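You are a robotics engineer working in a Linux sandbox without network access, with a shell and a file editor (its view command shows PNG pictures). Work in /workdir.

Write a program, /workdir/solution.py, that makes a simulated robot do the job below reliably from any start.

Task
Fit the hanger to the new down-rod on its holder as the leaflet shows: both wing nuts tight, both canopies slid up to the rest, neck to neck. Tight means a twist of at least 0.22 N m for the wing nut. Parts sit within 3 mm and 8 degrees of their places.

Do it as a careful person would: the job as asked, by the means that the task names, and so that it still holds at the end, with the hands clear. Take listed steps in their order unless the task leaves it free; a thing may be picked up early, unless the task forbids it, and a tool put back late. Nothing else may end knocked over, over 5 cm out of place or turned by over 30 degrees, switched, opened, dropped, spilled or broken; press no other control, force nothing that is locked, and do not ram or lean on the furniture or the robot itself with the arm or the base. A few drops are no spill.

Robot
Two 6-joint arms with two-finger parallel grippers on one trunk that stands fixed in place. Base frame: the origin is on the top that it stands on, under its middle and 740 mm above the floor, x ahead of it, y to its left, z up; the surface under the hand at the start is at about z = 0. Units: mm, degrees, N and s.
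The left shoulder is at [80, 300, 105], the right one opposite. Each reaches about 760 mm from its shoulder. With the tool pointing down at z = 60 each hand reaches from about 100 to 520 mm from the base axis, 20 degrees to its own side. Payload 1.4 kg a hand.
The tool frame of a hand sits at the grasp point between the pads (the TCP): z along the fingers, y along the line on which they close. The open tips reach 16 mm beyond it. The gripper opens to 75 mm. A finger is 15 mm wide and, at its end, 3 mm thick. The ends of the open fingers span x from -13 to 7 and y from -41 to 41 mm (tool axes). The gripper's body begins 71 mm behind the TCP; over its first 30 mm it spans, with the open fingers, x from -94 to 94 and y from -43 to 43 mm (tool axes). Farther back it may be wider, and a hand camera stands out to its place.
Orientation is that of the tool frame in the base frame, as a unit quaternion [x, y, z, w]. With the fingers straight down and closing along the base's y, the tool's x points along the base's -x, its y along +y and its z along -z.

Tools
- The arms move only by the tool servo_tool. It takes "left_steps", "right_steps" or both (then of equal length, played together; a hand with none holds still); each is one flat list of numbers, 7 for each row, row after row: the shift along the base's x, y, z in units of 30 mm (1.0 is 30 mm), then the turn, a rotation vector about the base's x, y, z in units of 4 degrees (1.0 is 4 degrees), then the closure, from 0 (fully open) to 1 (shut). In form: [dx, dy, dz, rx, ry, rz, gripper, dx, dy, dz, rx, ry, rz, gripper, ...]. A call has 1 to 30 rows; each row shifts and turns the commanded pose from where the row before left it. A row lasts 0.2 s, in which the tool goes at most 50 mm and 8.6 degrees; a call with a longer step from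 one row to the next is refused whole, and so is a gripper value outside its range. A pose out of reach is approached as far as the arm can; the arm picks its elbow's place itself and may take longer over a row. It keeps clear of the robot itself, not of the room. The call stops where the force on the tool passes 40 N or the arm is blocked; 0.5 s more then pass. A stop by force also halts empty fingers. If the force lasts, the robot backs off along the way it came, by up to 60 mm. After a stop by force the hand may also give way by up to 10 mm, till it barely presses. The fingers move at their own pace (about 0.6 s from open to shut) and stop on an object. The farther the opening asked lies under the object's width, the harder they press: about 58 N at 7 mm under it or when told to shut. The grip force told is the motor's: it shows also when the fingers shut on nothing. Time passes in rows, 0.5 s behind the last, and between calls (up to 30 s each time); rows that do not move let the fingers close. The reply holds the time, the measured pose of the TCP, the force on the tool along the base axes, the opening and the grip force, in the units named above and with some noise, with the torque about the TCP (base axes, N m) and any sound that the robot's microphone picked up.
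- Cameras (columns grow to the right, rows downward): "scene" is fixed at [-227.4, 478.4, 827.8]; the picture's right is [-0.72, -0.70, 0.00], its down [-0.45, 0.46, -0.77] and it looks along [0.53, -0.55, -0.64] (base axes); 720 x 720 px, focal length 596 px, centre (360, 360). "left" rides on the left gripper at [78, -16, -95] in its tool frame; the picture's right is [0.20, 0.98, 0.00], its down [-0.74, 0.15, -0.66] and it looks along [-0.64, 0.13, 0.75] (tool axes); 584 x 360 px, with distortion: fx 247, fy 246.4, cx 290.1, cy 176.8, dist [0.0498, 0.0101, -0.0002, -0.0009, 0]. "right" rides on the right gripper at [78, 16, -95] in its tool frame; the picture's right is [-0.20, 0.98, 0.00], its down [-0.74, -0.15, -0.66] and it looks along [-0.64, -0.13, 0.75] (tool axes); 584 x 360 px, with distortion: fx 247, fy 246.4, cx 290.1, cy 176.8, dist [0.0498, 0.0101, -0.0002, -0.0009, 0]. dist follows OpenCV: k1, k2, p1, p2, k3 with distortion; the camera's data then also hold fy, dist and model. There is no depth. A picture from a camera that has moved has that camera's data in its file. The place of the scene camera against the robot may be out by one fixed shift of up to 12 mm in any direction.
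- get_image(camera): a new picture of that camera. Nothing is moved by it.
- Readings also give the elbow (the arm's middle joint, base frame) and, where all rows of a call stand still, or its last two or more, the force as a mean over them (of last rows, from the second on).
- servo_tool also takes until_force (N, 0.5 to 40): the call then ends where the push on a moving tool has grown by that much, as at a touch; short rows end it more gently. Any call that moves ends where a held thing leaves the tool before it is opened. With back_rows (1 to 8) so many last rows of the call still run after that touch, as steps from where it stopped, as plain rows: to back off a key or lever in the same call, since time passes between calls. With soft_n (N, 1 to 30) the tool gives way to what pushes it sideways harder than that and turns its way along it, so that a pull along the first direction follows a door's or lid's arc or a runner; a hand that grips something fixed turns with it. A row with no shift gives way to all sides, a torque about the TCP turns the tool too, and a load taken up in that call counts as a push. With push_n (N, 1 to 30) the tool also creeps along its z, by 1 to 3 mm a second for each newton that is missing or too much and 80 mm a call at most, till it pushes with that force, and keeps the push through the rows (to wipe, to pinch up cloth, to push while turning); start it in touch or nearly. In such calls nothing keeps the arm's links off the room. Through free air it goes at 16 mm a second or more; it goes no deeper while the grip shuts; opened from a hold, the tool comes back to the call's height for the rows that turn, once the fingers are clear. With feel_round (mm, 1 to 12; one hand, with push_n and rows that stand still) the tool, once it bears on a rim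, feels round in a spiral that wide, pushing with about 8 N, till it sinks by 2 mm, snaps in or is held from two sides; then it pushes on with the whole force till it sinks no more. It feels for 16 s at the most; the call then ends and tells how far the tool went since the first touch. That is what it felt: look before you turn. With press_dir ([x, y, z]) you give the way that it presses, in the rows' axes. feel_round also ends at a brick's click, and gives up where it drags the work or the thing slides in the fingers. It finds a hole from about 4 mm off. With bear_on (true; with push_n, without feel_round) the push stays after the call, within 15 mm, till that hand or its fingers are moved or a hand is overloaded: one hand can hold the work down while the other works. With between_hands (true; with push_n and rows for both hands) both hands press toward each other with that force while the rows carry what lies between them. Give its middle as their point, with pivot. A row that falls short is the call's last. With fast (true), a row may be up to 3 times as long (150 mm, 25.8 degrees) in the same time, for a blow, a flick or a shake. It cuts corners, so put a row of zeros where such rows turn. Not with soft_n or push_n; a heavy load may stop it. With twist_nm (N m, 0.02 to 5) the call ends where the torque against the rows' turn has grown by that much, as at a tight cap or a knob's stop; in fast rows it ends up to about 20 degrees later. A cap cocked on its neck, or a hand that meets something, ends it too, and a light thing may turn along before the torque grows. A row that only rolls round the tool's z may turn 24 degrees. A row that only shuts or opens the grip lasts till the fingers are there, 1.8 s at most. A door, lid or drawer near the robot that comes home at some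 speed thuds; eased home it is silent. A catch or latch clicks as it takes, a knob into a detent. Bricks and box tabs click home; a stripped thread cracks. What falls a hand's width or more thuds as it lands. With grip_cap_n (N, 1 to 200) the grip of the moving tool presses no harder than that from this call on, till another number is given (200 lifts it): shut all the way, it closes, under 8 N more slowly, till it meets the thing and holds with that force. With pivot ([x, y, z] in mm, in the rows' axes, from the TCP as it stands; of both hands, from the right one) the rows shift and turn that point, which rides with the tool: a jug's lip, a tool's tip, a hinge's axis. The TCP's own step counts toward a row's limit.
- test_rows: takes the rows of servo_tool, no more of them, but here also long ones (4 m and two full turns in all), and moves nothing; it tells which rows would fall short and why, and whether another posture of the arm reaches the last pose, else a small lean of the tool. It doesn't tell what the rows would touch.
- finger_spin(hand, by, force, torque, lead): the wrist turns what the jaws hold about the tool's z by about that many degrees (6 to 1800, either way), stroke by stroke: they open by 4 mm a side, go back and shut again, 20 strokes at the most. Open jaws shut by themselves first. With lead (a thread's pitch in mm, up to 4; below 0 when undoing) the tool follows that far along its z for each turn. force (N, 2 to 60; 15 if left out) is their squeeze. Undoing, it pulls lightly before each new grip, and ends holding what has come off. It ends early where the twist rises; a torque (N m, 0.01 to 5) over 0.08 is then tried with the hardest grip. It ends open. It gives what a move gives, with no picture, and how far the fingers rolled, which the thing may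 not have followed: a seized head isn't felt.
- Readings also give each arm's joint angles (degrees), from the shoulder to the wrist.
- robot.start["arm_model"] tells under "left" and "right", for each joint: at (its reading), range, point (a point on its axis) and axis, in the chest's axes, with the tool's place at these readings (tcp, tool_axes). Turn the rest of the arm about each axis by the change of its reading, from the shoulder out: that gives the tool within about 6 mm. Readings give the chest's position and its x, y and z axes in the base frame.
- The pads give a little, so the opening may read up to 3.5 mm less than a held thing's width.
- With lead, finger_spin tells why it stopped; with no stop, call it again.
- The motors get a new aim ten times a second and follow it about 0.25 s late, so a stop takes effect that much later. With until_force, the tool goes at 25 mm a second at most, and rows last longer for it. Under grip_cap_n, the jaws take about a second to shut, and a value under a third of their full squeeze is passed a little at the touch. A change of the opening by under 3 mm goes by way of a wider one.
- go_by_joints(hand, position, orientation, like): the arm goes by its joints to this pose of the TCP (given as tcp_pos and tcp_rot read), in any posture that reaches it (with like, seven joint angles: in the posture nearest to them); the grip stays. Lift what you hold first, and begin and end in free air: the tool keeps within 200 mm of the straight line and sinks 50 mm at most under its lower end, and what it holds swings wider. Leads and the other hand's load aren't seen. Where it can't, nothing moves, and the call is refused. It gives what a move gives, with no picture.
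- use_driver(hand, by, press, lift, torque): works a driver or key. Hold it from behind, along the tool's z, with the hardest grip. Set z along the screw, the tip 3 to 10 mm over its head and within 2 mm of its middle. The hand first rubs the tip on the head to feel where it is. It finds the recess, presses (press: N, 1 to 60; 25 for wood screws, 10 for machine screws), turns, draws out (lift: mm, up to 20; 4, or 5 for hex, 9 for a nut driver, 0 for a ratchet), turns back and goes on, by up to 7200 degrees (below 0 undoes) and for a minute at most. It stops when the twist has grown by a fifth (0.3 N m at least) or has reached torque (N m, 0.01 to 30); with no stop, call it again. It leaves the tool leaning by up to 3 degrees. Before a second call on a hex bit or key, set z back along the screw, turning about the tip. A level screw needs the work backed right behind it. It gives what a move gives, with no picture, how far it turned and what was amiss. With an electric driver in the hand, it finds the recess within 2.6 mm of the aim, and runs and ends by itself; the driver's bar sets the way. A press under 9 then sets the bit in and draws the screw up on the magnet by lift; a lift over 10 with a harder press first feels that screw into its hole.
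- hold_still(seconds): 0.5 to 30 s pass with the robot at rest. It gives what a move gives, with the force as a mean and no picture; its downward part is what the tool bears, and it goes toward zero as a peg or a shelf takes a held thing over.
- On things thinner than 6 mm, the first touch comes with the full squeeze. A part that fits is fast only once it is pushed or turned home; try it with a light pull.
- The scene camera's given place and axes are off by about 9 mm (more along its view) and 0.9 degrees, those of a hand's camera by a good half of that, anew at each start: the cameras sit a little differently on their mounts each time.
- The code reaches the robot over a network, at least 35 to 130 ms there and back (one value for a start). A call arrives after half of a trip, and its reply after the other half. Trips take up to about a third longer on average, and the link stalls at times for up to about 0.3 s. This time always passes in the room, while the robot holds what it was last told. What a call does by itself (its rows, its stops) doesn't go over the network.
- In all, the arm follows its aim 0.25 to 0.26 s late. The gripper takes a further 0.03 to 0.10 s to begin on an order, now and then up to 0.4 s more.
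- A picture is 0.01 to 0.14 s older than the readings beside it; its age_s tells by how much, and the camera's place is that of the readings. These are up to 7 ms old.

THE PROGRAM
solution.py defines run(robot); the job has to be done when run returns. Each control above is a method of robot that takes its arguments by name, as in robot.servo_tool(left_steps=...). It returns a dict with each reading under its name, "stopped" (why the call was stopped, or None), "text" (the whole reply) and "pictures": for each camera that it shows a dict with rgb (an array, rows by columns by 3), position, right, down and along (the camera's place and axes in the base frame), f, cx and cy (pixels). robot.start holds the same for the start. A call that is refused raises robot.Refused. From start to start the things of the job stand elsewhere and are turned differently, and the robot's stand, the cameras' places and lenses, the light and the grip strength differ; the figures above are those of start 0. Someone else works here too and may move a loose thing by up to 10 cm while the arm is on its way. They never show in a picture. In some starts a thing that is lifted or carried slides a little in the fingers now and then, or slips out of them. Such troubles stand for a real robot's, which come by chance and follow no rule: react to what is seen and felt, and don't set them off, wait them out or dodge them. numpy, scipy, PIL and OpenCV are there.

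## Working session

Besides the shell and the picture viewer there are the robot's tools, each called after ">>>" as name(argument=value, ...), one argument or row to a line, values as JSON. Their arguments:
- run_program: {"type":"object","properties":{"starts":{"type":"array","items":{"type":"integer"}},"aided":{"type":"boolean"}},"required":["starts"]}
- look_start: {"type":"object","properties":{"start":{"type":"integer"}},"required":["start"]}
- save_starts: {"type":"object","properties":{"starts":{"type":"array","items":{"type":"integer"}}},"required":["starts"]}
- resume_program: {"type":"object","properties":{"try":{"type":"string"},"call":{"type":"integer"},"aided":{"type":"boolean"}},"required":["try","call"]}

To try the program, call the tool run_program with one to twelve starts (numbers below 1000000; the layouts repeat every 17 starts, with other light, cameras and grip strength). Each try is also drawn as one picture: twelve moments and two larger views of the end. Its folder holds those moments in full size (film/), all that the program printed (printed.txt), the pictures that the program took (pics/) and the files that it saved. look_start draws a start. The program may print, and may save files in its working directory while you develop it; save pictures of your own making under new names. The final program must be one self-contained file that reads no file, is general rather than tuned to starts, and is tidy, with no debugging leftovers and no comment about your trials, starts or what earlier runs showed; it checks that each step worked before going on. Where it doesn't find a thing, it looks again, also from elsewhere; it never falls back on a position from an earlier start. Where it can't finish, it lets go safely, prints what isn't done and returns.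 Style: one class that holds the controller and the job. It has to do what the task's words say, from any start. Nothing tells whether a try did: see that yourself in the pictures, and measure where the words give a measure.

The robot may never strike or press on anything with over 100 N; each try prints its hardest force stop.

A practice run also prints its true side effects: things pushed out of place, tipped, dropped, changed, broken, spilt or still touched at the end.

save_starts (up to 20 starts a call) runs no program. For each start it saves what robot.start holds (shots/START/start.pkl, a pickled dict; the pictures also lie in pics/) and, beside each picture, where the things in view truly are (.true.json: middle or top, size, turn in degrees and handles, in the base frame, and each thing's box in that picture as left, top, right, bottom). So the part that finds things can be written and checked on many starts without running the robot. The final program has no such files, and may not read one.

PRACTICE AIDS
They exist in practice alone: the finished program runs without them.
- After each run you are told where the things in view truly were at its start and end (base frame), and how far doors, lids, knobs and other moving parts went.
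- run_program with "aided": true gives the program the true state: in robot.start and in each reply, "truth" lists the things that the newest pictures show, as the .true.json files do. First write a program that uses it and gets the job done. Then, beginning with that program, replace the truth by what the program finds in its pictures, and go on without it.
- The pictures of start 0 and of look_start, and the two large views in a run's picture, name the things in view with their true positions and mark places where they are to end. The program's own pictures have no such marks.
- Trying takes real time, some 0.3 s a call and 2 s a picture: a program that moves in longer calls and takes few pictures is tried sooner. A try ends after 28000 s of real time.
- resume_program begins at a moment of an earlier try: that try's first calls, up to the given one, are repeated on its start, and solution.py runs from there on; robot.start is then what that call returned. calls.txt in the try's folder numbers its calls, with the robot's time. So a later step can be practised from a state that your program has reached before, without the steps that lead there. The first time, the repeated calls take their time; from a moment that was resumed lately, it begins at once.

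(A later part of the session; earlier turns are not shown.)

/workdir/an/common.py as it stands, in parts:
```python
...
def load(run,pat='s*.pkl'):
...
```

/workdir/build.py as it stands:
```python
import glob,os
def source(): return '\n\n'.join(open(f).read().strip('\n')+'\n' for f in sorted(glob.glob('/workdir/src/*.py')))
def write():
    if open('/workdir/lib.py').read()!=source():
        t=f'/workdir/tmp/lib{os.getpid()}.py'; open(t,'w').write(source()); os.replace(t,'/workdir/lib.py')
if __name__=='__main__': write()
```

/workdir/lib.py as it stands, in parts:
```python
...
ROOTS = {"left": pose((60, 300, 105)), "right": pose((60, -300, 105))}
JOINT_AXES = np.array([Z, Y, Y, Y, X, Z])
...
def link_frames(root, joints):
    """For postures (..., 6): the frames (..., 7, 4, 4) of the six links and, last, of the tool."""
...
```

```bash
cd /workdir && grep -E "STEP|nut |twist|CHECK" runs/019_start234/log.txt | sed -n '/inner wing/,$p' | sed -E 's/^#([0-9]+) t([0-9]+) c[0-9]+/\1 \2/' | grep -v "refine" | cut -c1-70 | paste -sd'|' | fold -w 4000; cat an/trace.py an/show.py
```

```text
473 769 STEP the inner wing nut|473 769 CHECKPOINT wing nut|473 769 PLAN wing nut left 1.36 False 38.6 [  0. -64.  76.] 150|496 807 nut 0 True [  0.03 -64.1   83.36] 91.39|501 817 nut 1 True [ -0.16 -64.16  82.93] 92.01|506 828 nut 2 True [ -0.11 -64.27  82.73] 93.71|511 838 nut 3 True [ -0.3  -64.29  82.26] 91.62|516 849 nut 4 True [ -0.26 -64.26  82.07] 91.04|521 859 nut 5 True [ -0.29 -64.28  81.79] 92.71|526 870 nut 6 True [ -0.28 -64.23  81.53] 90.82|531 880 nut 7 True [ -0.35 -64.21  81.19] 93.91|536 890 nut 8 True [ -0.33 -64.27  80.96] 94.03|541 901 nut 9 True [ -0.38 -64.2   80.63] 92.07|546 911 nut 10 True [ -0.31 -64.24  80.43] 90.65|551 922 nut 11 True [ -0.4  -64.24  79.99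] 90.51|556 932 nut 12 True [ -0.36 -64.27  79.78] 90.54|561 943 nut 13 True [ -0.4  -64.25  79.41] 91.1|566 953 nut 14 True [ -0.38 -64.28  79.16] 90.37|571 963 nut 15 True [ -0.25 -64.24  78.94] 88.08|577 974 nut 16 True [ -0.26 -64.27  78.65] 93.28|582 984 nut 17 True [ -0.39 -64.2   78.19] 92.42|587 994 nut 18 True [ -0.33 -64.26  77.95] 92.07|592 1005 nut 19 True [ -0.44 -64.23  77.56] 91.29|597 1016 nut 20 True [ -0.46 -64.17  77.27] 91.73|602 1026 nut 21 True [ -0.51 -63.55  76.98] 121.54|608 1041 nut 22 True [ -0.53 -64.3   76.58] 100.52|614 1054 nut 23 True [ -1.26 -64.07  76.34] 124.52|618 1062 twist 97.97 0.11|619 1063 twist 93.11 0.07|620 1064 twist 88.71 0.11|621 1066 twist 83.92 0.12|622 1067 twist 79.18 0.13|623 1068 twist 74.45 0.13|624 1069 twist 70.06 0.14|625 1070 twist 65.5 0.13|626 1071 twist 60.8 0.14|627 1073 twist 56.22 0.25|628 1074 twist 50.85 0.11|629 1075 twist 46.01 0.12|630 1076 twist 41.07 0.12|631 1077 twist 37.41 0.34|632 1078 twist 35.55 0.81|634 1081 STEP the outer wing nut|634 1081 CHECKPOINT wing nut|634 1081 PLAN wing nut left 3.31 False 15.0 [ 0.  0. 76.] 150|734 1199 TROUBLE Trouble the wing nut does not go onto its place|742 1214 CHECKPOINT wing nut|742 1214 PLAN wing nut left 1.13 False 38.6 [ 0.  0. 76.] 150|765 1250 nut 0 True [-0.04 -0.15 83.18] 91.23|770 1261 nut 1 True [ 0.14 -0.04 83.11] 90.35|775 1271 nut 2 True [ 0.28 -0.35 82.92] 88.39|781 1281 nut 3 True [ 0.33 -0.44 82.62] 91.03|786 1292 nut 4 True [ 0.37 -0.44 82.34] 89.62|792 1303 nut 5 True [ 0.33 -0.44 81.97] 91.14|797 1313 nut 6 False [ 0.33 -0.44 81.66] 90.88|802 1324 nut 7 True [ 0.36 -0.42 81.37] 89.41|808 1334 nut 8 True [ 0.51 -0.34 81.26] 94.16|813 1345 nut 9 True [ 0.46 -0.11 80.9 ] 95.11|818 1355 nut 10 True [ 0.5  -0.25 80.57] 94.11|823 1365 nut 11 True [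 0.55 -0.45 80.26] 92.6|828 1376 nut 12 True [ 0.56 -0.45 79.93] 91.58|833 1386 nut 13 True [ 0.49 -0.34 79.55] 92.56|838 1397 nut 14 False [ 0.49 -0.34 79.24] 91.9|843 1407 nut 15 True [ 0.43 -0.28 78.8 ] 90.48|848 1418 nut 16 False [ 0.43 -0.28 78.5 ] 91.92|853 1429 nut 17 True [ 0.2  -0.35 77.9 ] 86.0|859 1439 nut 18 False [ 0.2  -0.35 77.61] 91.73|864 1450 nut 19 True [ 0.29 -0.42 77.36] 88.93|870 1460 nut 20 True [ 0.75 -0.03 77.1 ] 91.69|875 1471 nut 21 True [ 0.64 -0.18 76.64] 91.24|880 1482 nut 22 False [ 0.64 -0.18 76.33] 91.66|882 1486 twist 89.95 0.13|883 1487 twist 85.61 0.18|884 1488 twist 81.08 0.19|885 1489 twist 76.72 0.22|886 1490 twist 72.22 0.2|887 1492 twist 67.86 0.27|888 1493 twist 63.83 0.33|889 1494 twist 59.38 0.36|890 1495 twist 55.04 0.32|891 1496 twist 50.6 0.38|892 1498 twist 45.82 0.28|893 1499 twist 41.29 0.26|894 1500 twist 36.58 0.17|895 1501 twist 32.05 0.16|896 1502 twist 27.42 0.15|897 1504 twist 24.36 0.38|898 1505 twist 19.98 0.43|900 1508 CHECKPOINT retighten|906 1517 nut 0 True [ -0.79 -63.84  76.02] 131.51|909 1521 twist 128.33 0.31|910 1522 twist 123.32 0.23|911 1523 twist 118.43 0.17|912 1524 twist 113.43 0.12|913 1526 twist 110.49 0.38|914 1527 twist 108.45 0.66|916 1530 STEP the first canopy|916 1530 CHECKPOINT canopy|    name,kind,targets=STEPS[s.step]; s.say('STEP',name); s.do_step(kin
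import sys,re,ast,numpy as np
sys.path.insert(0,'/workdir')
from lib import *
np.set_printoptions(linewidth=200,suppress=True,precision=2)
run,a,b=sys.argv[1],int(sys.argv[2]),int(sys.argv[3]); h=sys.argv[4] if len(sys.argv)>4 else 'left'
for blk in open(f'/workdir/runs/{run}/texts.txt').read().split('\n#'):
    n=int(blk.lstrip('#').split()[0])
    if a<=n<=b:
        g=lambda k:np.array(ast.literal_eval(re.search(f'{h}_{k}: (.*)',blk).group(1)))
        T=pose(g('tcp_pos'),Rotation.from_quat(g('tcp_rot')).as_matrix())
        print(n,blk.split('\n')[0].split(' ',2)[2][:44],g('tcp_pos'),joints_for(ROOTS[h],T),g('contact_force'),g('torque'),g('gripper_width'),'STOP' if 'stopped' in blk else '')
# usage: show.py run n1 n2 ... [r=half size mm] [full]   (overlay of load / nearest thing)
from common import *
from probe import unsave,origin
def view_of(run,n):
    v=unsave(f'/workdir/runs/{run}/v{int(n):04d}.pk'); v.rgb=cv2.imdecode(v.jpg,1); v.fields={}; c=v.camera; v.camera=inverse(v.tool)@c; v.hidden=gripper_mask(v,np.eye(4),v.width); v.camera=c; return v
def tile(run,n,r=30,size=300,full=False,overlay=True,at=None):
    v=view_of(run,n); v.hidden=None; F=placed(finger_mesh(v.width),v.tool); S=joined(BENCH_MESH,F)
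    near=[t for t in v.things if np.linalg.norm(t.frame[:3,3]-v.tool[:3,3])<(400 if full else 100)+t.kind.radius]
    sp=3 if full else 2; P=joined(*[placed(t.kind.mesh,t.frame) for t in near]) if near else None
    L=[outline(v,P,np.eye(4),S,spacing=sp) if P else None,outline(v,F,np.eye(4),P,spacing=sp+1),None,outline(v,BENCH_MESH,np.eye(4),joined(F,P) if P else F,spacing=sp+1)] if overlay else []
    if full: im=draw(v,L,size/584,gamma=.8)
    else: im=zoom(v,np.array(at,float) if at is not None else apply(v.tool,[0,0,18]),r,L,size=size,gamma=.8)
    cv2.putText(im,str(n),(3,14),0,.5,(0,0,255),1); return im
if __name__=='__main__':
    o=dict(a.split('=') for a in sys.argv[1:] if '=' in a); ims=[]; full='full' in sys.argv
    for a in sys.argv[1:]:
        if 'start' in a: run=a
        elif a.isdigit():
            for ov in ((0,1) if 'both' in sys.argv else (not 'plain' in sys.argv,)): ims.append(tile(run,a,float(o.get('r',30)),int(o.get('s',700 if full else 340)),full,ov,eval(o.get('at','None'))))
    cv2.imwrite('/workdir/tmp/a.png',grid(ims,int(o.get('c',2 if full else 4))))
```

```bash
cd /workdir && cd an && python trace.py 019_start234 592 634 | cut -c1-190; grep -ihE "sound|heard|click|crack|thud" ../runs/019_*/texts.txt | sort | uniq -c | sort -rn | head
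```

```text
593 {'left_steps': 2, 'grip_cap_n': 200} [457.8 252.5  82.4] [-7.03 23.95 84.49 56.05 -1.91 -5.26] [-5.8  1.2  0.5] [-0.02 -0.04 -0.07] 37.5 
594 {'left_steps': 13, 'twist_nm': 0.22} [466.  250.2  82.4] [-6.27 29.82 75.25 73.04 16.49 86.65] [-6.3  0.2 -0.1] [ 0.02 -0.01  0.09] 37.5 
595 {'left_steps': 2} [466.2 250.7  82.5] [-6.22 29.71 75.39 73.22 16.43 88.61] [0.8 0.2 0. ] [-0.02  0.06  0.04] 49.5 
596 {'left_steps': 15} [458.6 252.9  82.3] [-6.94 23.66 84.97 55.37 -1.81 -5.06] [-0.2  0.6 -1. ] [-0.03 -0.04 -0.09] 49.5 
598 {'left_steps': 2, 'grip_cap_n': 200} [457.8 251.8  82.2] [-7.1  23.62 85.04 55.47 -1.86 -5.33] [ 2.9 -0.1  0.1] [-0.02 -0.01 -0.05] 21.4 
599 {'left_steps': 13, 'twist_nm': 0.22} [465.3 250.7  82.2] [-6.24 29.73 75.43 73.07 16.42 86.87] [-7.5 -1.3 -0.2] [ 0.   -0.02  0.12] 21.4 
600 {'left_steps': 2} [465.6 251.   82.4] [-6.18 29.9  75.12 73.67 16.46 88.87] [-0.4 -1.4 -0.2] [-0.02 -0.02  0.03] 49.8 
601 {'left_steps': 15} [457.9 252.9  82.5] [-6.96 23.6  84.99 55.52 -1.76 -4.75] [-3.   1.3 -1.3] [-0.02 -0.02 -0.06] 49.8 
603 {'left_steps': 10} [455.9 250.7  81.6] [ -7.38  24.17  84.2   58.27  -8.55 -31.69] [-5.5  1.2 -2.6] [-0.05 -0.03 -0.07] 49.8 
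604 {'left_steps': 2, 'grip_cap_n': 200} [456.2 250.3  81.8] [ -7.33  24.29  83.97  58.51  -8.48 -32.48] [-1.4  0.6  1.1] [-0.07 -0.03 -0.08] 37.3 
605 {'left_steps': 17, 'twist_nm': 0.22} [464.6 250.3  81.4] [-6.3  29.53 75.91 72.9  16.44 87.72] [-6.5 -1.2  0.2] [ 0.14 -0.04  0.1 ] 37.3 
606 {'left_steps': 2} [465.4 250.5  82.3] [-6.34 29.52 75.72 73.07 16.26 88.58] [-6.1 -0.8 -0.6] [-0.06 -0.02  0.02] 50.3 
607 {'left_steps': 14} [461.6 252.4  81.8] [-7.   23.91 84.78 54.82 -1.55 -3.65] [-5.3  1.2 -1.7] [-0.05 -0.06 -0.12] 50.3 
609 {'left_steps': 3} [461.4 252.4  82. ] [ -7.07  23.4   85.49  54.32  -3.62 -10.94] [0.2 1.7 1.1] [ 0.01 -0.03 -0.1 ] 50.3 
610 {'left_steps': 2, 'grip_cap_n': 200} [459.6 252.   82.1] [ -7.06  23.88  84.69  55.58  -3.57 -11.66] [-5.6  1.   0.5] [-0.02 -0.01 -0.07] 20.8 
611 {'left_steps': 14, 'twist_nm': 0.22} [464.6 248.6  82. ] [-6.48 29.43 75.94 72.51 16.55 85.91] [-7.3 -0.2 -0.8] [-0.02  0.05  0.18] 20.8 
612 {'left_steps': 2} [465.6 249.8  81.8] [-6.35 29.75 75.49 73.21 16.44 88.5 ] [-7.9  0.1 -2.1] [-0.06 -0.02  0.03] 49.9 
613 {'left_steps': 15} [464.8 254.1  82.1] [-6.81 23.73 85.07 53.84 -2.16 -4.98] [-3.1 -0.2  0.2] [ 0.   -0.05 -0.1 ] 49.9 
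615 {'left_steps': 11} [457.  251.   80.6] [ -7.36  24.51  83.91  58.62  -9.34 -34.82] [3.3 0.2 2.8] [-0.02 -0.01 -0.08] 49.9 
616 {'left_steps': 2, 'grip_cap_n': 200} [456.  250.5  81.3] [ -7.44  24.41  83.88  58.98  -9.51 -35.74] [ 4.2 -0.9  3.9] [ 0.09  0.08 -0.02] 37.8 
617 {'left_steps': 17, 'twist_nm': 0.22} [457.2 252.7  81.8] [ -7.02  23.13  85.84  55.06  -4.1  -13.62] [ 0.5 -1.8  1.6] [ 0.36  0.03 -0.11] 37.8 STOP
618 {'left_steps': 3} [458.1 251.1  82.5] [-7.48 24.3  83.94 56.61 -3.71 -9.76] [ 3.3 -0.9 -1.7] [0.2  0.03 0.2 ] 37.8 
619 {'left_steps': 3} [458.3 252.2  82.6] [-7.43 24.16 84.15 56.27 -2.73 -4.98] [ 5.3 -2.3 -1.3] [0.22 0.05 0.16] 37.8 
620 {'left_steps': 3} [458.7 252.1  82.3] [-7.43 24.16 84.22 56.05 -1.58 -0.73] [-4.3 -1.9 -4.6] [0.28 0.01 0.2 ] 37.8 
621 {'left_steps': 3} [459.5 251.9  82.5] [-7.5  24.26 84.04 56.08 -0.49  3.92] [-6.8 -1.5 -5.5] [ 0.32 -0.04  0.21] 37.8 
622 {'left_steps': 3} [459.7 251.9  82.7] [-7.54 24.1  84.24 55.92  0.6   8.51] [-2.2 -2.  -3. ] [0.36 0.   0.22] 37.8 
623 {'left_steps': 3} [460.2 252.7  82.7] [-7.25 24.23 84.03 56.2   2.18 13.03] [-6.1 -2.1 -4.3] [ 0.37 -0.01  0.22] 37.8 
624 {'left_steps': 3} [460.7 253.1  82.9] [-7.1  24.16 84.09 56.25  3.49 17.38] [ 2.4 -4.2 -0.7] [0.45 0.05 0.23] 37.8 
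625 {'left_steps': 3} [461.4 252.2  82.8] [-7.18 24.17 84.1  56.32  4.67 21.81] [-1.1 -1.5 -2.6] [ 0.41 -0.03  0.22] 37.8 
626 {'left_steps': 3} [461.9 251.9  82.9] [-7.25 24.54 83.49 57.17  5.68 26.43] [-6.4 -1.4 -5.2] [ 0.29 -0.06  0.23] 37.8 
627 {'left_steps': 3} [462.6 251.7  82.8] [-7.05 24.63 83.36 57.52  7.2  30.84] [-2.9 -2.6 -3.4] [ 0.21 -0.08  0.34] 37.8 
628 {'left_steps': 3} [463.9 251.7  83. ] [-6.86 25.06 82.64 58.5   8.76 36.24] [-7.2 -1.1 -6.7] [ 0.16 -0.05  0.2 ] 37.8 
629 {'left_steps': 3} [463.5 250.6  83.2] [-7.01 24.94 82.74 59.02  9.75 41.04] [-0.8 -2.1 -3.7] [ 0.2  -0.06  0.21] 37.8 
630 {'left_steps': 3} [464.2 250.7  83. ] [-6.86 25.51 81.9  60.32 10.97 45.92] [-6.2 -1.5 -6.1] [ 0.23 -0.06  0.21] 37.8 
631 {'left_steps': 3} [464.6 250.3  83.3] [-6.88 25.95 81.14 61.48 11.65 49.59] [-6.  -1.7 -5.4] [ 0.11 -0.05  0.43] 37.8 
632 {'left_steps': 3} [464.9 249.9  83.1] [-6.58 26.11 80.93 61.89 12.82 51.58] [-6.4 -2.2 -4. ] [0.12 0.   0.9 ] 37.4 
633 {'left_steps': 2} [465.7 252.4  83.5] [-6.48 26.04 80.92 62.5  12.91 56.4 ] [-3.5  0.8 -0.5] [-0.07 -0.07  0.04] 49.4 
634 {'left_steps': 5} [468.6 255.4 117.3] [-5.96 25.21 74.58 68.22 13.05 56.44] [-2.2 -0.4 -1.9] [-0.01 -0.03  0.  ] 49.4 
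```

```bash
cd /workdir/an && python show.py 019_start234 597 602 608 614 880 906 r=35 s=330 c=3; ls ../runs/019_start234 | grep -vE "^(v|ck)[0-9]"
```

```text
calls.txt
film
film.png
log.txt
pics
printed.txt
solution.py
texts.txt
```

View /workdir/tmp/a.png

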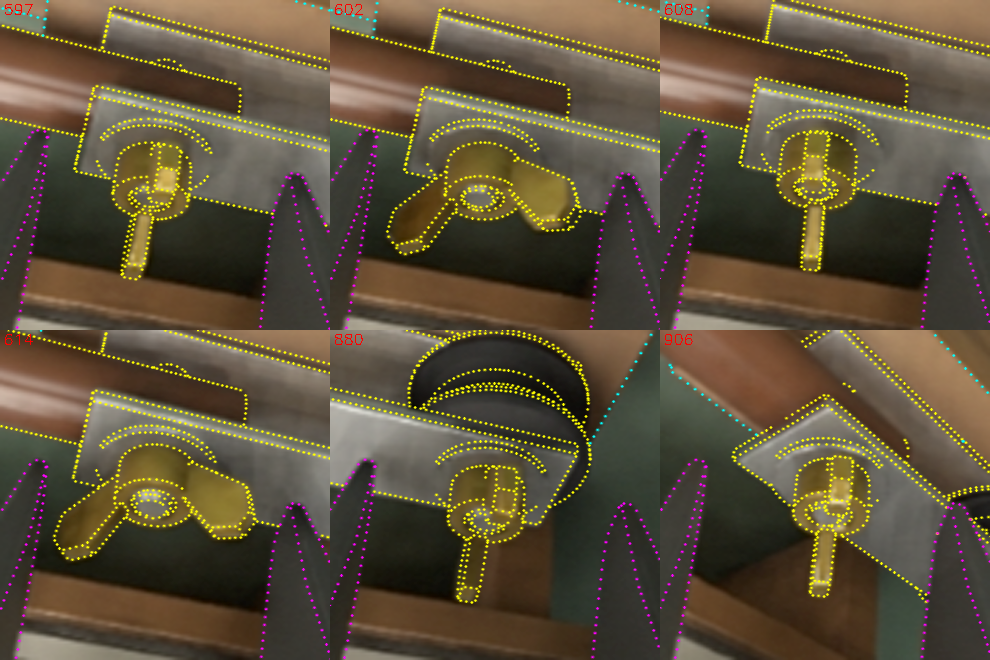

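```bash
cd /workdir/an && grep -E "PLAN|TROUBLE|refine|grip" ../runs/019_start222/log.txt | tail -22 | cut -c1-150; grep -E "found canopy|refine canopy" ../runs/019_start234/log.txt | cut -c1-150;  grep -E "grip|try" ../runs/019_start221/log.txt | sed -n '/^#21[0-9]/,/^#28/p' | cut -c1-170 | head -14
```

```text
#288 t526 c115   grip True [((0.65), 157)] [ 0.05 -0.07 -0.07  0.4   0.86  0.55] sd [0.2  0.12 0.3  0.89 0.73 1.59]
#291 t530 c115   refine reel True 0.88 116 [ 0.11 -0.73 -0.25  0.29 -0.02 -0.02] [ 0.32 -0.58 51.82]
#291 t530 c115   refine bolt False 0.33 6 [-0.04 -0.05  0.    0.06 -0.07  0.  ] [ 0.32  0.12 55.53]
#291 t530 c115   refine bolt False 0.0 0 [0. 0. 0. 0. 0. 0.] [  0.03 -64.07  55.5 ]
#291 t530 c115 PLAN strap left 0.8 False 26.0 [  0.  -32.   63.5] 0
#294 t539 c116   refine strap True 0.84 222 [ 0.03 -0.33  0.38 -0.06  0.   -0.29] [ -91.43 -164.19    1.67]
#296 t542 c116   refine strap True 0.84 260 [-0.    0.05 -0.   -0.03  0.01  0.08] [ -91.49 -164.23    1.68]
#302 t549 c117   grip True [((0.83), 181)] [ 0.05  0.04  0.84 -0.    0.36 -0.44] sd [0.13 0.09 0.29 0.65 0.44 0.23]
#305 t558 c117   grip True [((0.8), 180)] [ 0.24  0.12  0.03  0.04  0.62 -0.02] sd [0.13 0.1  0.28 0.63 0.38 0.23]
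#307 t560 c117   grip True [((0.89), 181)] [ 0.13 -0.11 -0.48 -0.09 -0.69  0.01] sd [0.13 0.09 0.27 0.62 0.37 0.23]
#313 t566 c118   grip True [((0.73), 162), ((0.76), 194)] [ 0.23 -0.1  -0.45 -0.05  1.85 -0.55] sd [0.16 0.1  0.34 0.66 0.47 0.23]
#316 t569 c118   grip True [((0.75), 160)] [-0.01  0.01  0.01 -0.03 -0.03  0.05] sd [0.15 0.09 0.32 0.66 0.46 0.21]
#319 t572 c118   refine strap True 0.77 160 [ 0.33 -0.68  0.34 -0.39  0.41 -0.77] [  0.47 -32.51  63.71]
#319 t572 c118   refine bolt True 0.49 15 [-0.11  0.01  0.   -0.02 -0.15  0.  ] [ 0.23  0.13 55.53]
#319 t572 c118   refine bolt False 0.28 5 [ 0.01 -0.03 -0.    0.04  0.02 -0.  ] [  0.03 -64.07  55.5 ]
#319 t572 c120 PLAN washer left 0.64 False 24.0 [ 0.   0.  66.3] 0
#321 t581 c121   refine washer True 1.0 104 [ 0.9  -0.07  0.05 -0.   -0.02 -0.28] [-38.94 198.86   8.86]
#323 t584 c121   refine washer True 1.0 113 [ 0.16 -0.02  0.08 -0.02 -0.03 -0.14] [-38.83 198.78   8.92]
#328 t591 c121 TROUBLE Trouble the fingers missed the washer
#330 t594 c123 PLAN washer left 0.64 False 24.0 [ 0.   0.  66.3] 0
#332 t598 c123   refine washer False 0.12 102 [ 3.72 -4.79  0.11 -0.01 -0.09 -0.34] [-38.83 198.8    8.91]
#332 t598 c123 TROUBLE Missing 
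#86 t202 c68 found canopy [ 147.27 -524.24   26.25] 0.62 False
#90 t225 c71 found canopy [ -11.81 -348.72   26.31] 0.86 False
#919 t1545 c187   refine canopy False 0.07 153 [-0.96  4.88  0.17  0.38 -0.36 -0.46] [ -11.81 -348.72   26.31]
#218 t463 c114   grip True [((0.98), 95)] [ 0.16  0.21 -0.44  0.04  0.4   0.49] sd [0.58 0.08 0.45 0.68 0.32 0.12]
#220 t466 c114   grip True [((0.84), 94)] [-0.03 -0.08  0.08 -0.05 -0.06 -0.18] sd [0.58 0.09 0.46 0.68 0.32 0.13]
#222 t468 c114   grip True [((0.81), 93)] [ 0.01 -0.01  0.   -0.    0.   -0.02] sd [0.58 0.09 0.47 0.68 0.32 0.13]
#228 t475 c115   grip True [((0.85), 94)] [ 0.11 -0.3  -0.32  0.08  0.57 -0.05] sd [0.59 0.09 0.5  0.68 0.34 0.13]
#228 t475 c115 try 0 0.02 depth 1.88 off 2.14
#230 t477 c115   grip True [((0.79), 94)] [-0.01 -0.12 -0.19 -0.07  0.18 -0.3 ] sd [0.58 0.1  0.48 0.69 0.32 0.12]
#236 t485 c115   grip True [((0.92), 94)] [0.04 0.03 0.04 0.07 0.03 0.15] sd [0.59 0.09 0.49 0.68 0.32 0.13]
#236 t485 c115 try 1 0.39 depth 1.1 off 3.98
#238 t487 c116   grip True [((0.81), 94)] [-0.04 -0.06 -0.04 -0.06 -0.06 -0.17] sd [0.58 0.09 0.47 0.69 0.32 0.12]
#244 t494 c116   grip True [((0.9), 94)] [0.06 0.04 0.04 0.05 0.1  0.14] sd [0.59 0.09 0.49 0.69 0.32 0.13]
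#244 t494 c116 try 2 0.68 depth 0.93 off 3.87
#246 t496 c116   grip True [((0.83), 93)] [-0.   -0.06 -0.05  0.01 -0.03 -0.13] sd [0.58 0.09 0.47 0.69 0.32 0.12]
#251 t502 c117   grip True [((0.92), 93)] [-0.01  0.06  0.1  -0.01 -0.04  0.19] sd [0.59 0.09 0.49 0.69 0.32 0.13]
#251 t502 c117 try 3 0.38 depth 1.09 off 3.08
```

```bash
cd /workdir/an && ls ../runs/019_start221 | grep -E "^v02[1-9]" | paste -sd' '; python show.py 019_start234 919 019_start221 220 228 292 full s=600 c=2
```

```text
v0210.pk v0212.pk v0218.pk v0220.pk v0222.pk v0228.pk v0230.pk v0236.pk v0238.pk v0244.pk v0246.pk v0251.pk v0253.pk v0257.pk v0259.pk v0262.pk v0264.pk v0269.pk v0271.pk v0277.pk v0283.pk v0286.pk v0290.pk v0292.pk v0298.pk
```

View /workdir/tmp/a.png

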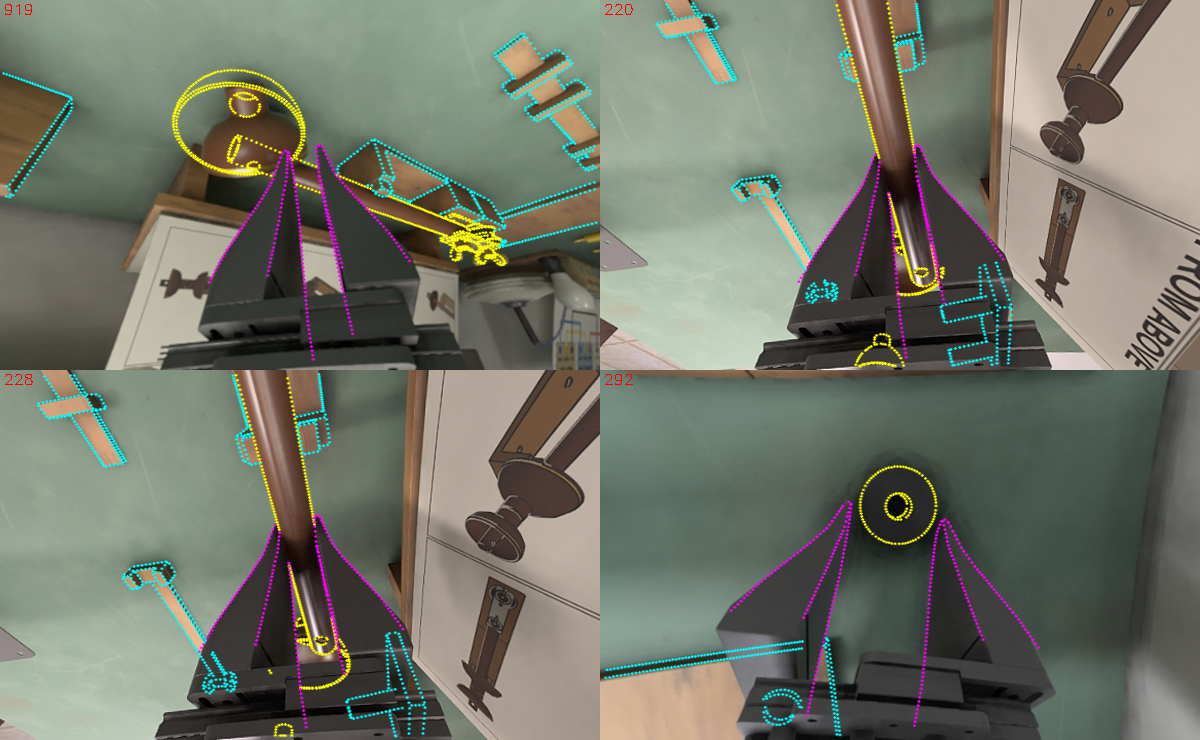

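```bash
cd /workdir/an && python trace.py 019_start222 321 330 | cut -c1-170; grep -E "PLAN reel|TROUBLE|refine reel|found reel" ../runs/019_start222/log.txt | cut -c1-140|head -12; N=$(grep -m1 "missed the reel" ../runs/019_start222/log.txt | cut -d' ' -f1 | tr -d '#'); python trace.py 019_start222 $((N-6)) $N | cut -c1-170; ls ../runs/019_start222 | grep -E "^v02[5-8]" | paste -sd' '
```

```text
322 {'left_steps': 8} [423.  511.9  36.4] [ 15.45  37.44  82.57  61.64 -24.27  76.46] [-0.4 -0.7  2.3] [-0.06 -0.01  0.07] 33.7 
324 {'left_steps': 3} [421.  515.6  32.5] [ 15.96  37.1   84.12  59.82 -24.45  77.26] [ 3.4 -1.1  3.4] [-0.11 -0.05 -0.02] 33.9 
325 {'left_steps': 3} [420.7 515.5  31.6] [ 15.88  37.24  84.22  59.72 -24.69  77.04] [-4.8 -3.8  4.9] [-0.09 -0.09 -0.07] 33.8 
326 {'left_steps': 3} [420.6 515.6  30.6] [ 15.84  37.3   84.44  59.45 -24.87  77.06] [-0.9 -6.4 10.2] [-0.13 -0.06 -0.14] 33.8 
327 {'left_steps': 2, 'grip_cap_n': 12} [419.7 519.2  31. ] [ 15.8   37.68  84.53  59.12 -26.63  76.68] [-4.1 -3.2  7.2] [-0.12  0.   -0.03] 0.0 
328 {'left_steps': 2, 'grip_cap_n': 12} [419.7 519.2  31. ] [ 15.8   37.68  84.53  59.12 -26.63  76.68] [-3.7 -3.   6.4] [-0.12  0.   -0.05] 0.0 
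329 {'left_steps': 2} [419.7 519.4  31.2] [ 15.81  37.63  84.59  59.04 -26.68  76.65] [ 4.4 -3.4  9.2] [-0.21  0.1  -0.01] 3.6 
330 {'left_steps': 6} [429.  507.8  60. ] [ 14.03  37.13  78.51  66.17 -26.4   75.  ] [ 1.1  0.8 -3. ] [ 0.04 -0.02 -0.08] 3.8 
#96 t233 c70 found reel [ 45.04 252.42  14.83] 0.56 True
#250 t470 c110 PLAN reel left 0.46 False 40.0 [ 0.  0. 52.] 0
#253 t479 c111   refine reel True 0.57 156 [ 0.61 -0.47 -1.69  0.67  0.    1.17] [ 45.65 251.99  13.46]
#255 t482 c111   refine reel True 0.51 204 [-0.57  0.09 -0.64  0.3   2.93 -2.86] [ 45.64 252.    13.36]
#259 t487 c111 TROUBLE Trouble the fingers missed the reel
#261 t490 c112 PLAN reel left 0.46 False 40.0 [ 0.  0. 52.] 0
#263 t492 c112   refine reel True 0.39 149 [ 3.04  4.55 -0.66  1.09 -0.47  1.07] [ 48.64 256.53  12.78]
#265 t495 c113   refine reel True 0.34 164 [-0.96  0.13 -2.07 -1.35  2.72 -5.63] [ 47.68 256.63  11.03]
#291 t530 c115   refine reel True 0.88 116 [ 0.11 -0.73 -0.25  0.29 -0.02 -0.02] [ 0.32 -0.58 51.82]
#328 t591 c121 TROUBLE Trouble the fingers missed the washer
#332 t598 c123 TROUBLE Missing 
254 {'left_steps': 8} [509.9 557.9  41.7] [ 17.58  52.53  55.59  66.15 -24.98  96.77] [ 2.2 -0.5 -2. ] [-0.05 -0.03  0.  ] 49.1 
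256 {'left_steps': 5} [507.1 561.1  33.8] [ 17.98  52.76  57.02  64.85 -25.14  97.27] [ 3.5 -5.   9.9] [-0.3   0.26  0.19] 49.1 
257 {'left_steps': 3} [506.9 561.5  33.6] [ 17.97  52.8   57.09  64.77 -25.39  97.26] [ 6.3 -5.5 11.1] [-0.37  0.32  0.27] 49.1 
258 {'left_steps': 3} [506.5 561.8  33.2] [ 18.01  52.72  57.34  64.58 -25.38  97.32] [ 5.9 -6.7 13.1] [-0.37  0.35  0.26] 49.1 
259 {'left_steps': 2, 'grip_cap_n': 200} [503.1 566.7  32.9] [ 18.3   53.03  57.41  64.68 -26.78  97.52] [-3.2 -2.7  5.7] [-0.05  0.08  0.03] 34.5 
v0250.pk v0253.pk v0255.pk v0263.pk v0265.pk v0271.pk v0274.pk v0276.pk v0282.pk v0288.pk
```

```bash
cd /workdir/an && python show.py 019_start222 255 265 323 332 both r=45 s=300 c=4; python show.py 019_start222 255 323 full s=600 c=2 >/dev/null; cp ../tmp/a.png ../tmp/b.png; python show.py 019_start222 255 265 323 332 both r=45 s=300 c=4; python - <<'E'
import cv2,numpy as np
a=cv2.imread('/workdir/tmp/a.png');b=cv2.imread('/workdir/tmp/b.png');cv2.imwrite('/workdir/tmp/a.png',np.r_[a,b[:,:a.shape[1]]])
E
```

```text
(no output)
```

View /workdir/tmp/a.png

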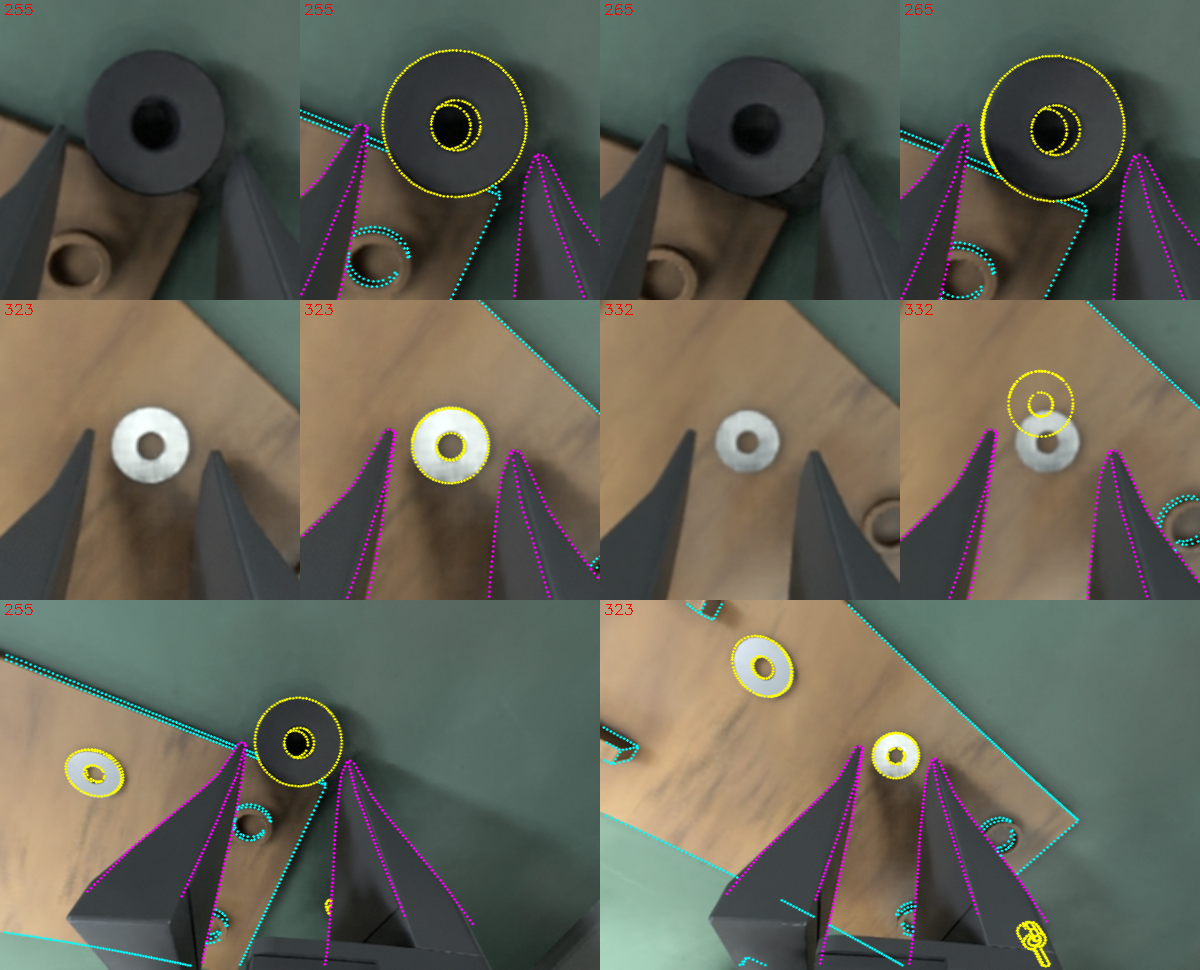

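```bash
cd /workdir && sed -n 120,124p runs/019_start234/calls.txt | cut -c1-300; cat > an/t21.py <<'E'
import pickle,glob,numpy as np,sys
sys.path.insert(0,'/workdir')
from lib import *
np.set_printoptions(linewidth=200,suppress=True,precision=3)
X_,Y_=[],[]
for f in sorted(glob.glob('/workdir/runs/020_*/D.pk')):
    for x in pickle.load(open(f,'rb')):
        F=link_frames(ROOTS[x['hand']],x['q']); ax=np.einsum('ijk,ik->ij',F[:6,:3,:3],JOINT_AXES); p=F[6,:3,3]
        tau=(np.cross(ax,(p-F[:6,:3,3])/1000)@np.array(x['f'])+ax@np.array(x['tq']))
        X_.append(x['aim']-x['q']); Y_.append(tau)
X_,Y_=np.array(X_),np.array(Y_)
for j in range(6):
    a,b=X_[:,j],Y_[:,j]; c=np.cov(a,b); print(j,'sd',a.std().round(3),b.std().round(3),'corr',np.corrcoef(a,b)[0,1].round(2),'k Nm/rad',np.degrees(c[0,1]/c[0,0]).round(0),np.degrees(c[1,1]/c[0,1]).round(0),'pct tau',np.percentile(b,[5,50,95]),'pct d',np.percentile(a,[5,50,95]))
E
python an/t21.py
```

```text
120 296.1 s servo_tool
121 296.1 s get_image
122 297.5 s servo_tool
123 298.7 s servo_tool
124 299.9 s servo_tool
0 sd 0.123 0.107 corr 0.09 k Nm/rad 5.0 538.0 pct tau [-0.157  0.02   0.185] pct d [-0.223  0.     0.173]
1 sd 0.262 0.356 corr -0.04 k Nm/rad -3.0 -1825.0 pct tau [-0.501 -0.064  0.589] pct d [-0.372  0.036  0.471]
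2 sd 0.263 0.957 corr -0.2 k Nm/rad -42.0 -1038.0 pct tau [-1.571  0.036  1.661] pct d [-0.471 -0.104  0.376]
3 sd 0.209 0.712 corr 0.46 k Nm/rad 90.0 423.0 pct tau [-1.231  0.185  1.185] pct d [-0.551 -0.042  0.137]
4 sd 0.112 0.063 corr -0.19 k Nm/rad -6.0 -167.0 pct tau [-0.113 -0.006  0.099] pct d [-0.111  0.     0.165]
5 sd 0.18 0.058 corr -0.15 k Nm/rad -3.0 -128.0 pct tau [-0.107 -0.005  0.097] pct d [-0.34   0.     0.135]
```

```bash
cd /workdir && cat an/plantest.py an/t7.py fake.py an/common.py | cut -c1-260; python - <<'E'
import pickle
s=pickle.load(open('/workdir/shots/0/start.pkl','rb'))
for j in s['arm_model']['left']['joints'] if 'joints' in s['arm_model']['left'] else s['arm_model']['left']: print(j)
E
```

```text
from common import *
import os; os.chdir('/workdir/tmp')
import probe,fake
from probe import *
def found_things(k):
    from sv import truth_run,RUNS
    T=truth_run(RUNS[k]); out=[]
    for t in unsave(f'/workdir/tmp/found{k}.pk'):
        q=min((q for q in T if q.kind is t.kind),key=lambda q:np.linalg.norm(q.at-t.frame[:3,3]))
        f=t.frame.copy()
        if np.linalg.norm(q.at-f[:3,3])>3: f[:3,3]=q.at
        out.append(Record(kind=t.kind,frame=f,spread=spread_of(2,2,.7,.5,.5,2),done=False,staged=False))
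    return out
def fitter(k):
    s=HangerFitter(fake.Fake(k)); s.errors[:2]=-origin(k)[:2]; s.things=found_things(k); s.searching=False
    s.say=lambda *a:None
    for a in s.arms.values(): a.mount=a.given_mount; a.joints=a.parked
    return s
if __name__=='__main__':
  for k in map(int,sys.argv[1:]):
    s=fitter(k); out=[]; t0=time.time()
    for name,kind,targets in STEPS:
        c=[t for t in s.things if t.kind is kind and not t.done]
        if not c: out.append(kind.name+' ?'); continue
        for n in range(3):
            p=s.choose(kind,targets)
            if p is None: out.append(kind.name.upper()+' NONE'); c[0].done=True; c[0].frame=targets[0].frames[0]; break
            p.thing.frame=p.goal; out.append(f'{kind.name[-4:]} {p.arm.name[0]}{p.cost:.1f}'+('>' if p.staging else '')+('' if p.staging or p.target is targets[0] else '*'))
            if p.staging: p.thing.staged=True
            else: p.thing.done=True; p.thing.frame=p.goal if kind is not CANOPY else targets[0].frames[0]; break
    print(k,'|'.join(out),round(time.time()-t0,1),flush=True)
from plantest import *
# which solid blocks
import lib
for k,near in ((0,(119,316)),(12,(166,189)),(15,(173,108)),(1,(105,93)),(3,(139,110)),(5,(51,318)),(6,(26,-106)),(7,(43,304)),(9,(35,299)),(9,(115,109)),(10,(149,124)),(11,(18,44)),(15,(62,299)),(9,(119,-501)),(10,(-19,-537))):
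    s=fitter(k); t=min(s.things,key=lambda t:np.linalg.norm(t.frame[:2,3]-near))
    tools,w=grasps_of(t.kind,t.frame); best=(-99,)
    for a in s.arms.values():
        j,c=s.reach_costs(a,tools); sol=s.obstacles(a,[t],True)
        for i in np.flatnonzero(np.isfinite(c)):
            balls=gripper_balls(a.name,w[i]+t.kind.slack); gs=[]
            for st,_ in visits(tools[i:i+1],25*Z):
                jj,cc=s.reach_costs(a,st); gs.append(clearance(s.root(a),jj,balls,sol,4)[0] if np.isfinite(cc[0]) else -50)
            if min(gs)>best[0]:
                st=visits(tools[i:i+1],25*Z)[int(np.argmin(gs))][0]; P=apply(st[0],balls[:,:3]); d=distances(sol,P)-balls[:,3]; m=np.unravel_index(d.argmin(),d.shape)
                best=(min(gs),a.name,np.array(gs),'tilt',round(np.degrees(np.arccos(-tools[i,2,2]))),'solid',m[0],sol[m[0],:3],sol[m[0],12:15],'ball',balls[m[1]],round(d.min(),1),'table',(P[:,2]-balls[:,3]).min().round(1))
    print(k,t.kind.name,t.frame[:3,3],(t.frame[:2,3]+origin(k)[:2]),*best)
import sys,pickle,os,numpy as np,time
sys.path.insert(0,'/workdir')
from lib import *
class Fake:
    def __init__(s,k):
        s.start=pickle.load(open(f'/workdir/shots/{k}/start.pkl','rb')); s.r=dict(s.start); s.rows=0
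        s.p={h:pose(s.r[h+'_tcp_pos'],Rotation.from_quat(s.r[h+'_tcp_rot']).as_matrix()) for h in HANDS}
    def servo_tool(s,**k):
        for h in HANDS:
            for r in np.reshape(k.get(h+'_steps',[]),(-1,7)):
                assert np.linalg.norm(r[:3])*30<=50 and np.linalg.norm(r[3:6])*4<=8.6
                s.p[h]=nudged(s.p[h],np.r_[r[:3]*30,r[3:6]*4]); s.rows+=1; s.r[h+'_gripper_width']=75*(1-r[6])
            s.r[h+'_tcp_pos']=s.p[h][:3,3]; s.r[h+'_tcp_rot']=Rotation.from_matrix(s.p[h][:3,:3]).as_quat()
        s.r['stopped']=None; s.r['text']=''; return dict(s.r)
    def hold_still(s,seconds): return dict(s.r)
    def get_image(s,camera): return dict(pictures={camera:{}})
if __name__=='__main__':
    k=int(sys.argv[1]); d=f'/workdir/tmp/fake_start{k}'; os.makedirs(d,exist_ok=True); os.chdir(d); import solution; r=Fake(k); solution.run(r); print(r.rows,'rows')
import sys; sys.path.insert(0,'/workdir'); sys.path.insert(0,'/workdir/tmp')
import build; build.write()
from lib import *
from mont import mont
import pickle,glob,time,json,re
np.set_printoptions(linewidth=200,suppress=True,precision=2)
LS=[-150,150,-250,150,150,50,0,-450,50,150,-400,-100,-100,150,50,-250,50]
NOM=pickle.load(open('/workdir/an/fing.pk','rb'))[2]
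def load(run,pat='s*.pkl'):
    V=[]
    for f in sorted(glob.glob(f'/workdir/runs/{run}/{pat}')):
        p=pickle.load(open(f,'rb'))
        if p['cam']=='scene': continue
        h=p['cam']; s=p['state']
        v=Record(hand=h,rgb=p['rgb'],lens=lens_of(p),given=camera_of(p),camera=camera_of(p),hidden=None,fields={},name=f.split('/')[-1][:-4],run=run,width=s[h+'_gripper_width'],tool=pose(s[h+'_tcp_pos'],Rotation.from_quat(s[h+'_tcp_rot']).as_matrix()),tag=p.ge
        v.q=joints_for(ROOTS[h],v.given@inverse(NOM[h])); V.append(v)
    return V
def draw(view,lines,scale=2,crop=None,col=(0,255,255),gamma=1):
    im=view.rgb[...,::-1]; x0,y0,x1,y1=crop or (0,0,*view.lens.size)
    im=cv2.resize(cv2.getRectSubPix(np.ascontiguousarray(im),(int(x1-x0),int(y1-y0)),(x0+(int(x1-x0)-1)/2,y0+(int(y1-y0)-1)/2)),None,fx=scale,fy=scale,interpolation=cv2.INTER_CUBIC)
    if gamma!=1: im=(255*(im/255.)**gamma).astype(np.uint8)
    for k,l in enumerate(lines):
        if l is None: continue
        px=l.pixels if hasattr(l,'pixels') else l
        for p in (px-[x0,y0]+0.5)*scale-0.5: cv2.circle(im,(int(np.clip(p[0],-1e4,1e4)*16),int(np.clip(p[1],-1e4,1e4)*16)),12,[col,(255,0,255),(0,0,255),(255,255,0)][k%4],-1,cv2.LINE_AA,4)
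    return im
def calibrated(name='cal2.pk'):
    V,XS,D,PL=pickle.load(open('/workdir/an/'+name,'rb'))
    return V,XS,D,PL
def rgb_of(v):
    if v.rgb is None:
        v.rgb=pickle.load(open(f'/workdir/runs/{v.run}/{v.name}.pkl','rb'))['rgb']; c=v.camera; v.camera=v.mount; v.hidden=gripper_mask(v,np.eye(4),v.width); v.camera=c; v.fields={}
    return v
def seeing(V,p,border=15):
    p=np.array(p,float); out=[]
    for v in V:
        d=(p-v.camera[:3,3])@v.camera[:3,2]
        if d>20 and in_frame(v.lens,project(v,p),border): out.append((d,v))
    for d,v in sorted(out,key=lambda t:t[0]):
        px=project(v,p).astype(int)
        if not rgb_of(v).hidden[max(0,px[1]-border):px[1]+border,max(0,px[0]-border):px[0]+border].any(): yield v
def zoom(v,p,r,lines=(),size=195,gamma=.7):
    px=project(v,np.array(p,float)); s=max(4,int(r*v.lens.focal[0]/((p-v.camera[:3,3])@v.camera[:3,2]))); return draw(v,lines,size/(2*s),(px[0]-s,px[1]-s,px[0]+s,px[1]+s),gamma=gamma)
from itertools import islice
def truth_list(k):
    T={}
    for f in glob.glob(f'/workdir/shots/{k%17}/pics/*.true.json'):
        for t in json.load(open(f))['things']: T[(t['name'],tuple(t['centre']))]=t
    return [t for t in T.values() if 'size' in t and 'plug' not in t['name'] and 'leaflet' not in t['name']]
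def run_truth(V,run):
    T={}
    for v in V:
        if v.run==run:
            for t in v.truth or []:
                if 'size' in t and 'plug' not in t['name'] and 'leaflet' not in t['name']: T[(t['name'],tuple(t['centre']))]=t
    return list(T.values())
def to_bench(k,c): return np.array(c,float)-[460-50*(k%17==10),LS[k%17]+164,0]
def grid(ims,cols):
    ims=list(ims); h=max(i.shape[0] for i in ims); w=max(i.shape[1] for i in ims); ims=[cv2.copyMakeBorder(i,0,h-i.shape[0],0,w-i.shape[1],0) for i in ims]; ims+=[ims[0]*0]*(-len(ims)%cols)
    return np.vstack([np.hstack(ims[i:i+cols]) for i in range(0,len(ims),cols)])
at
range
point
axis
slides
tcp
tool_axes
```

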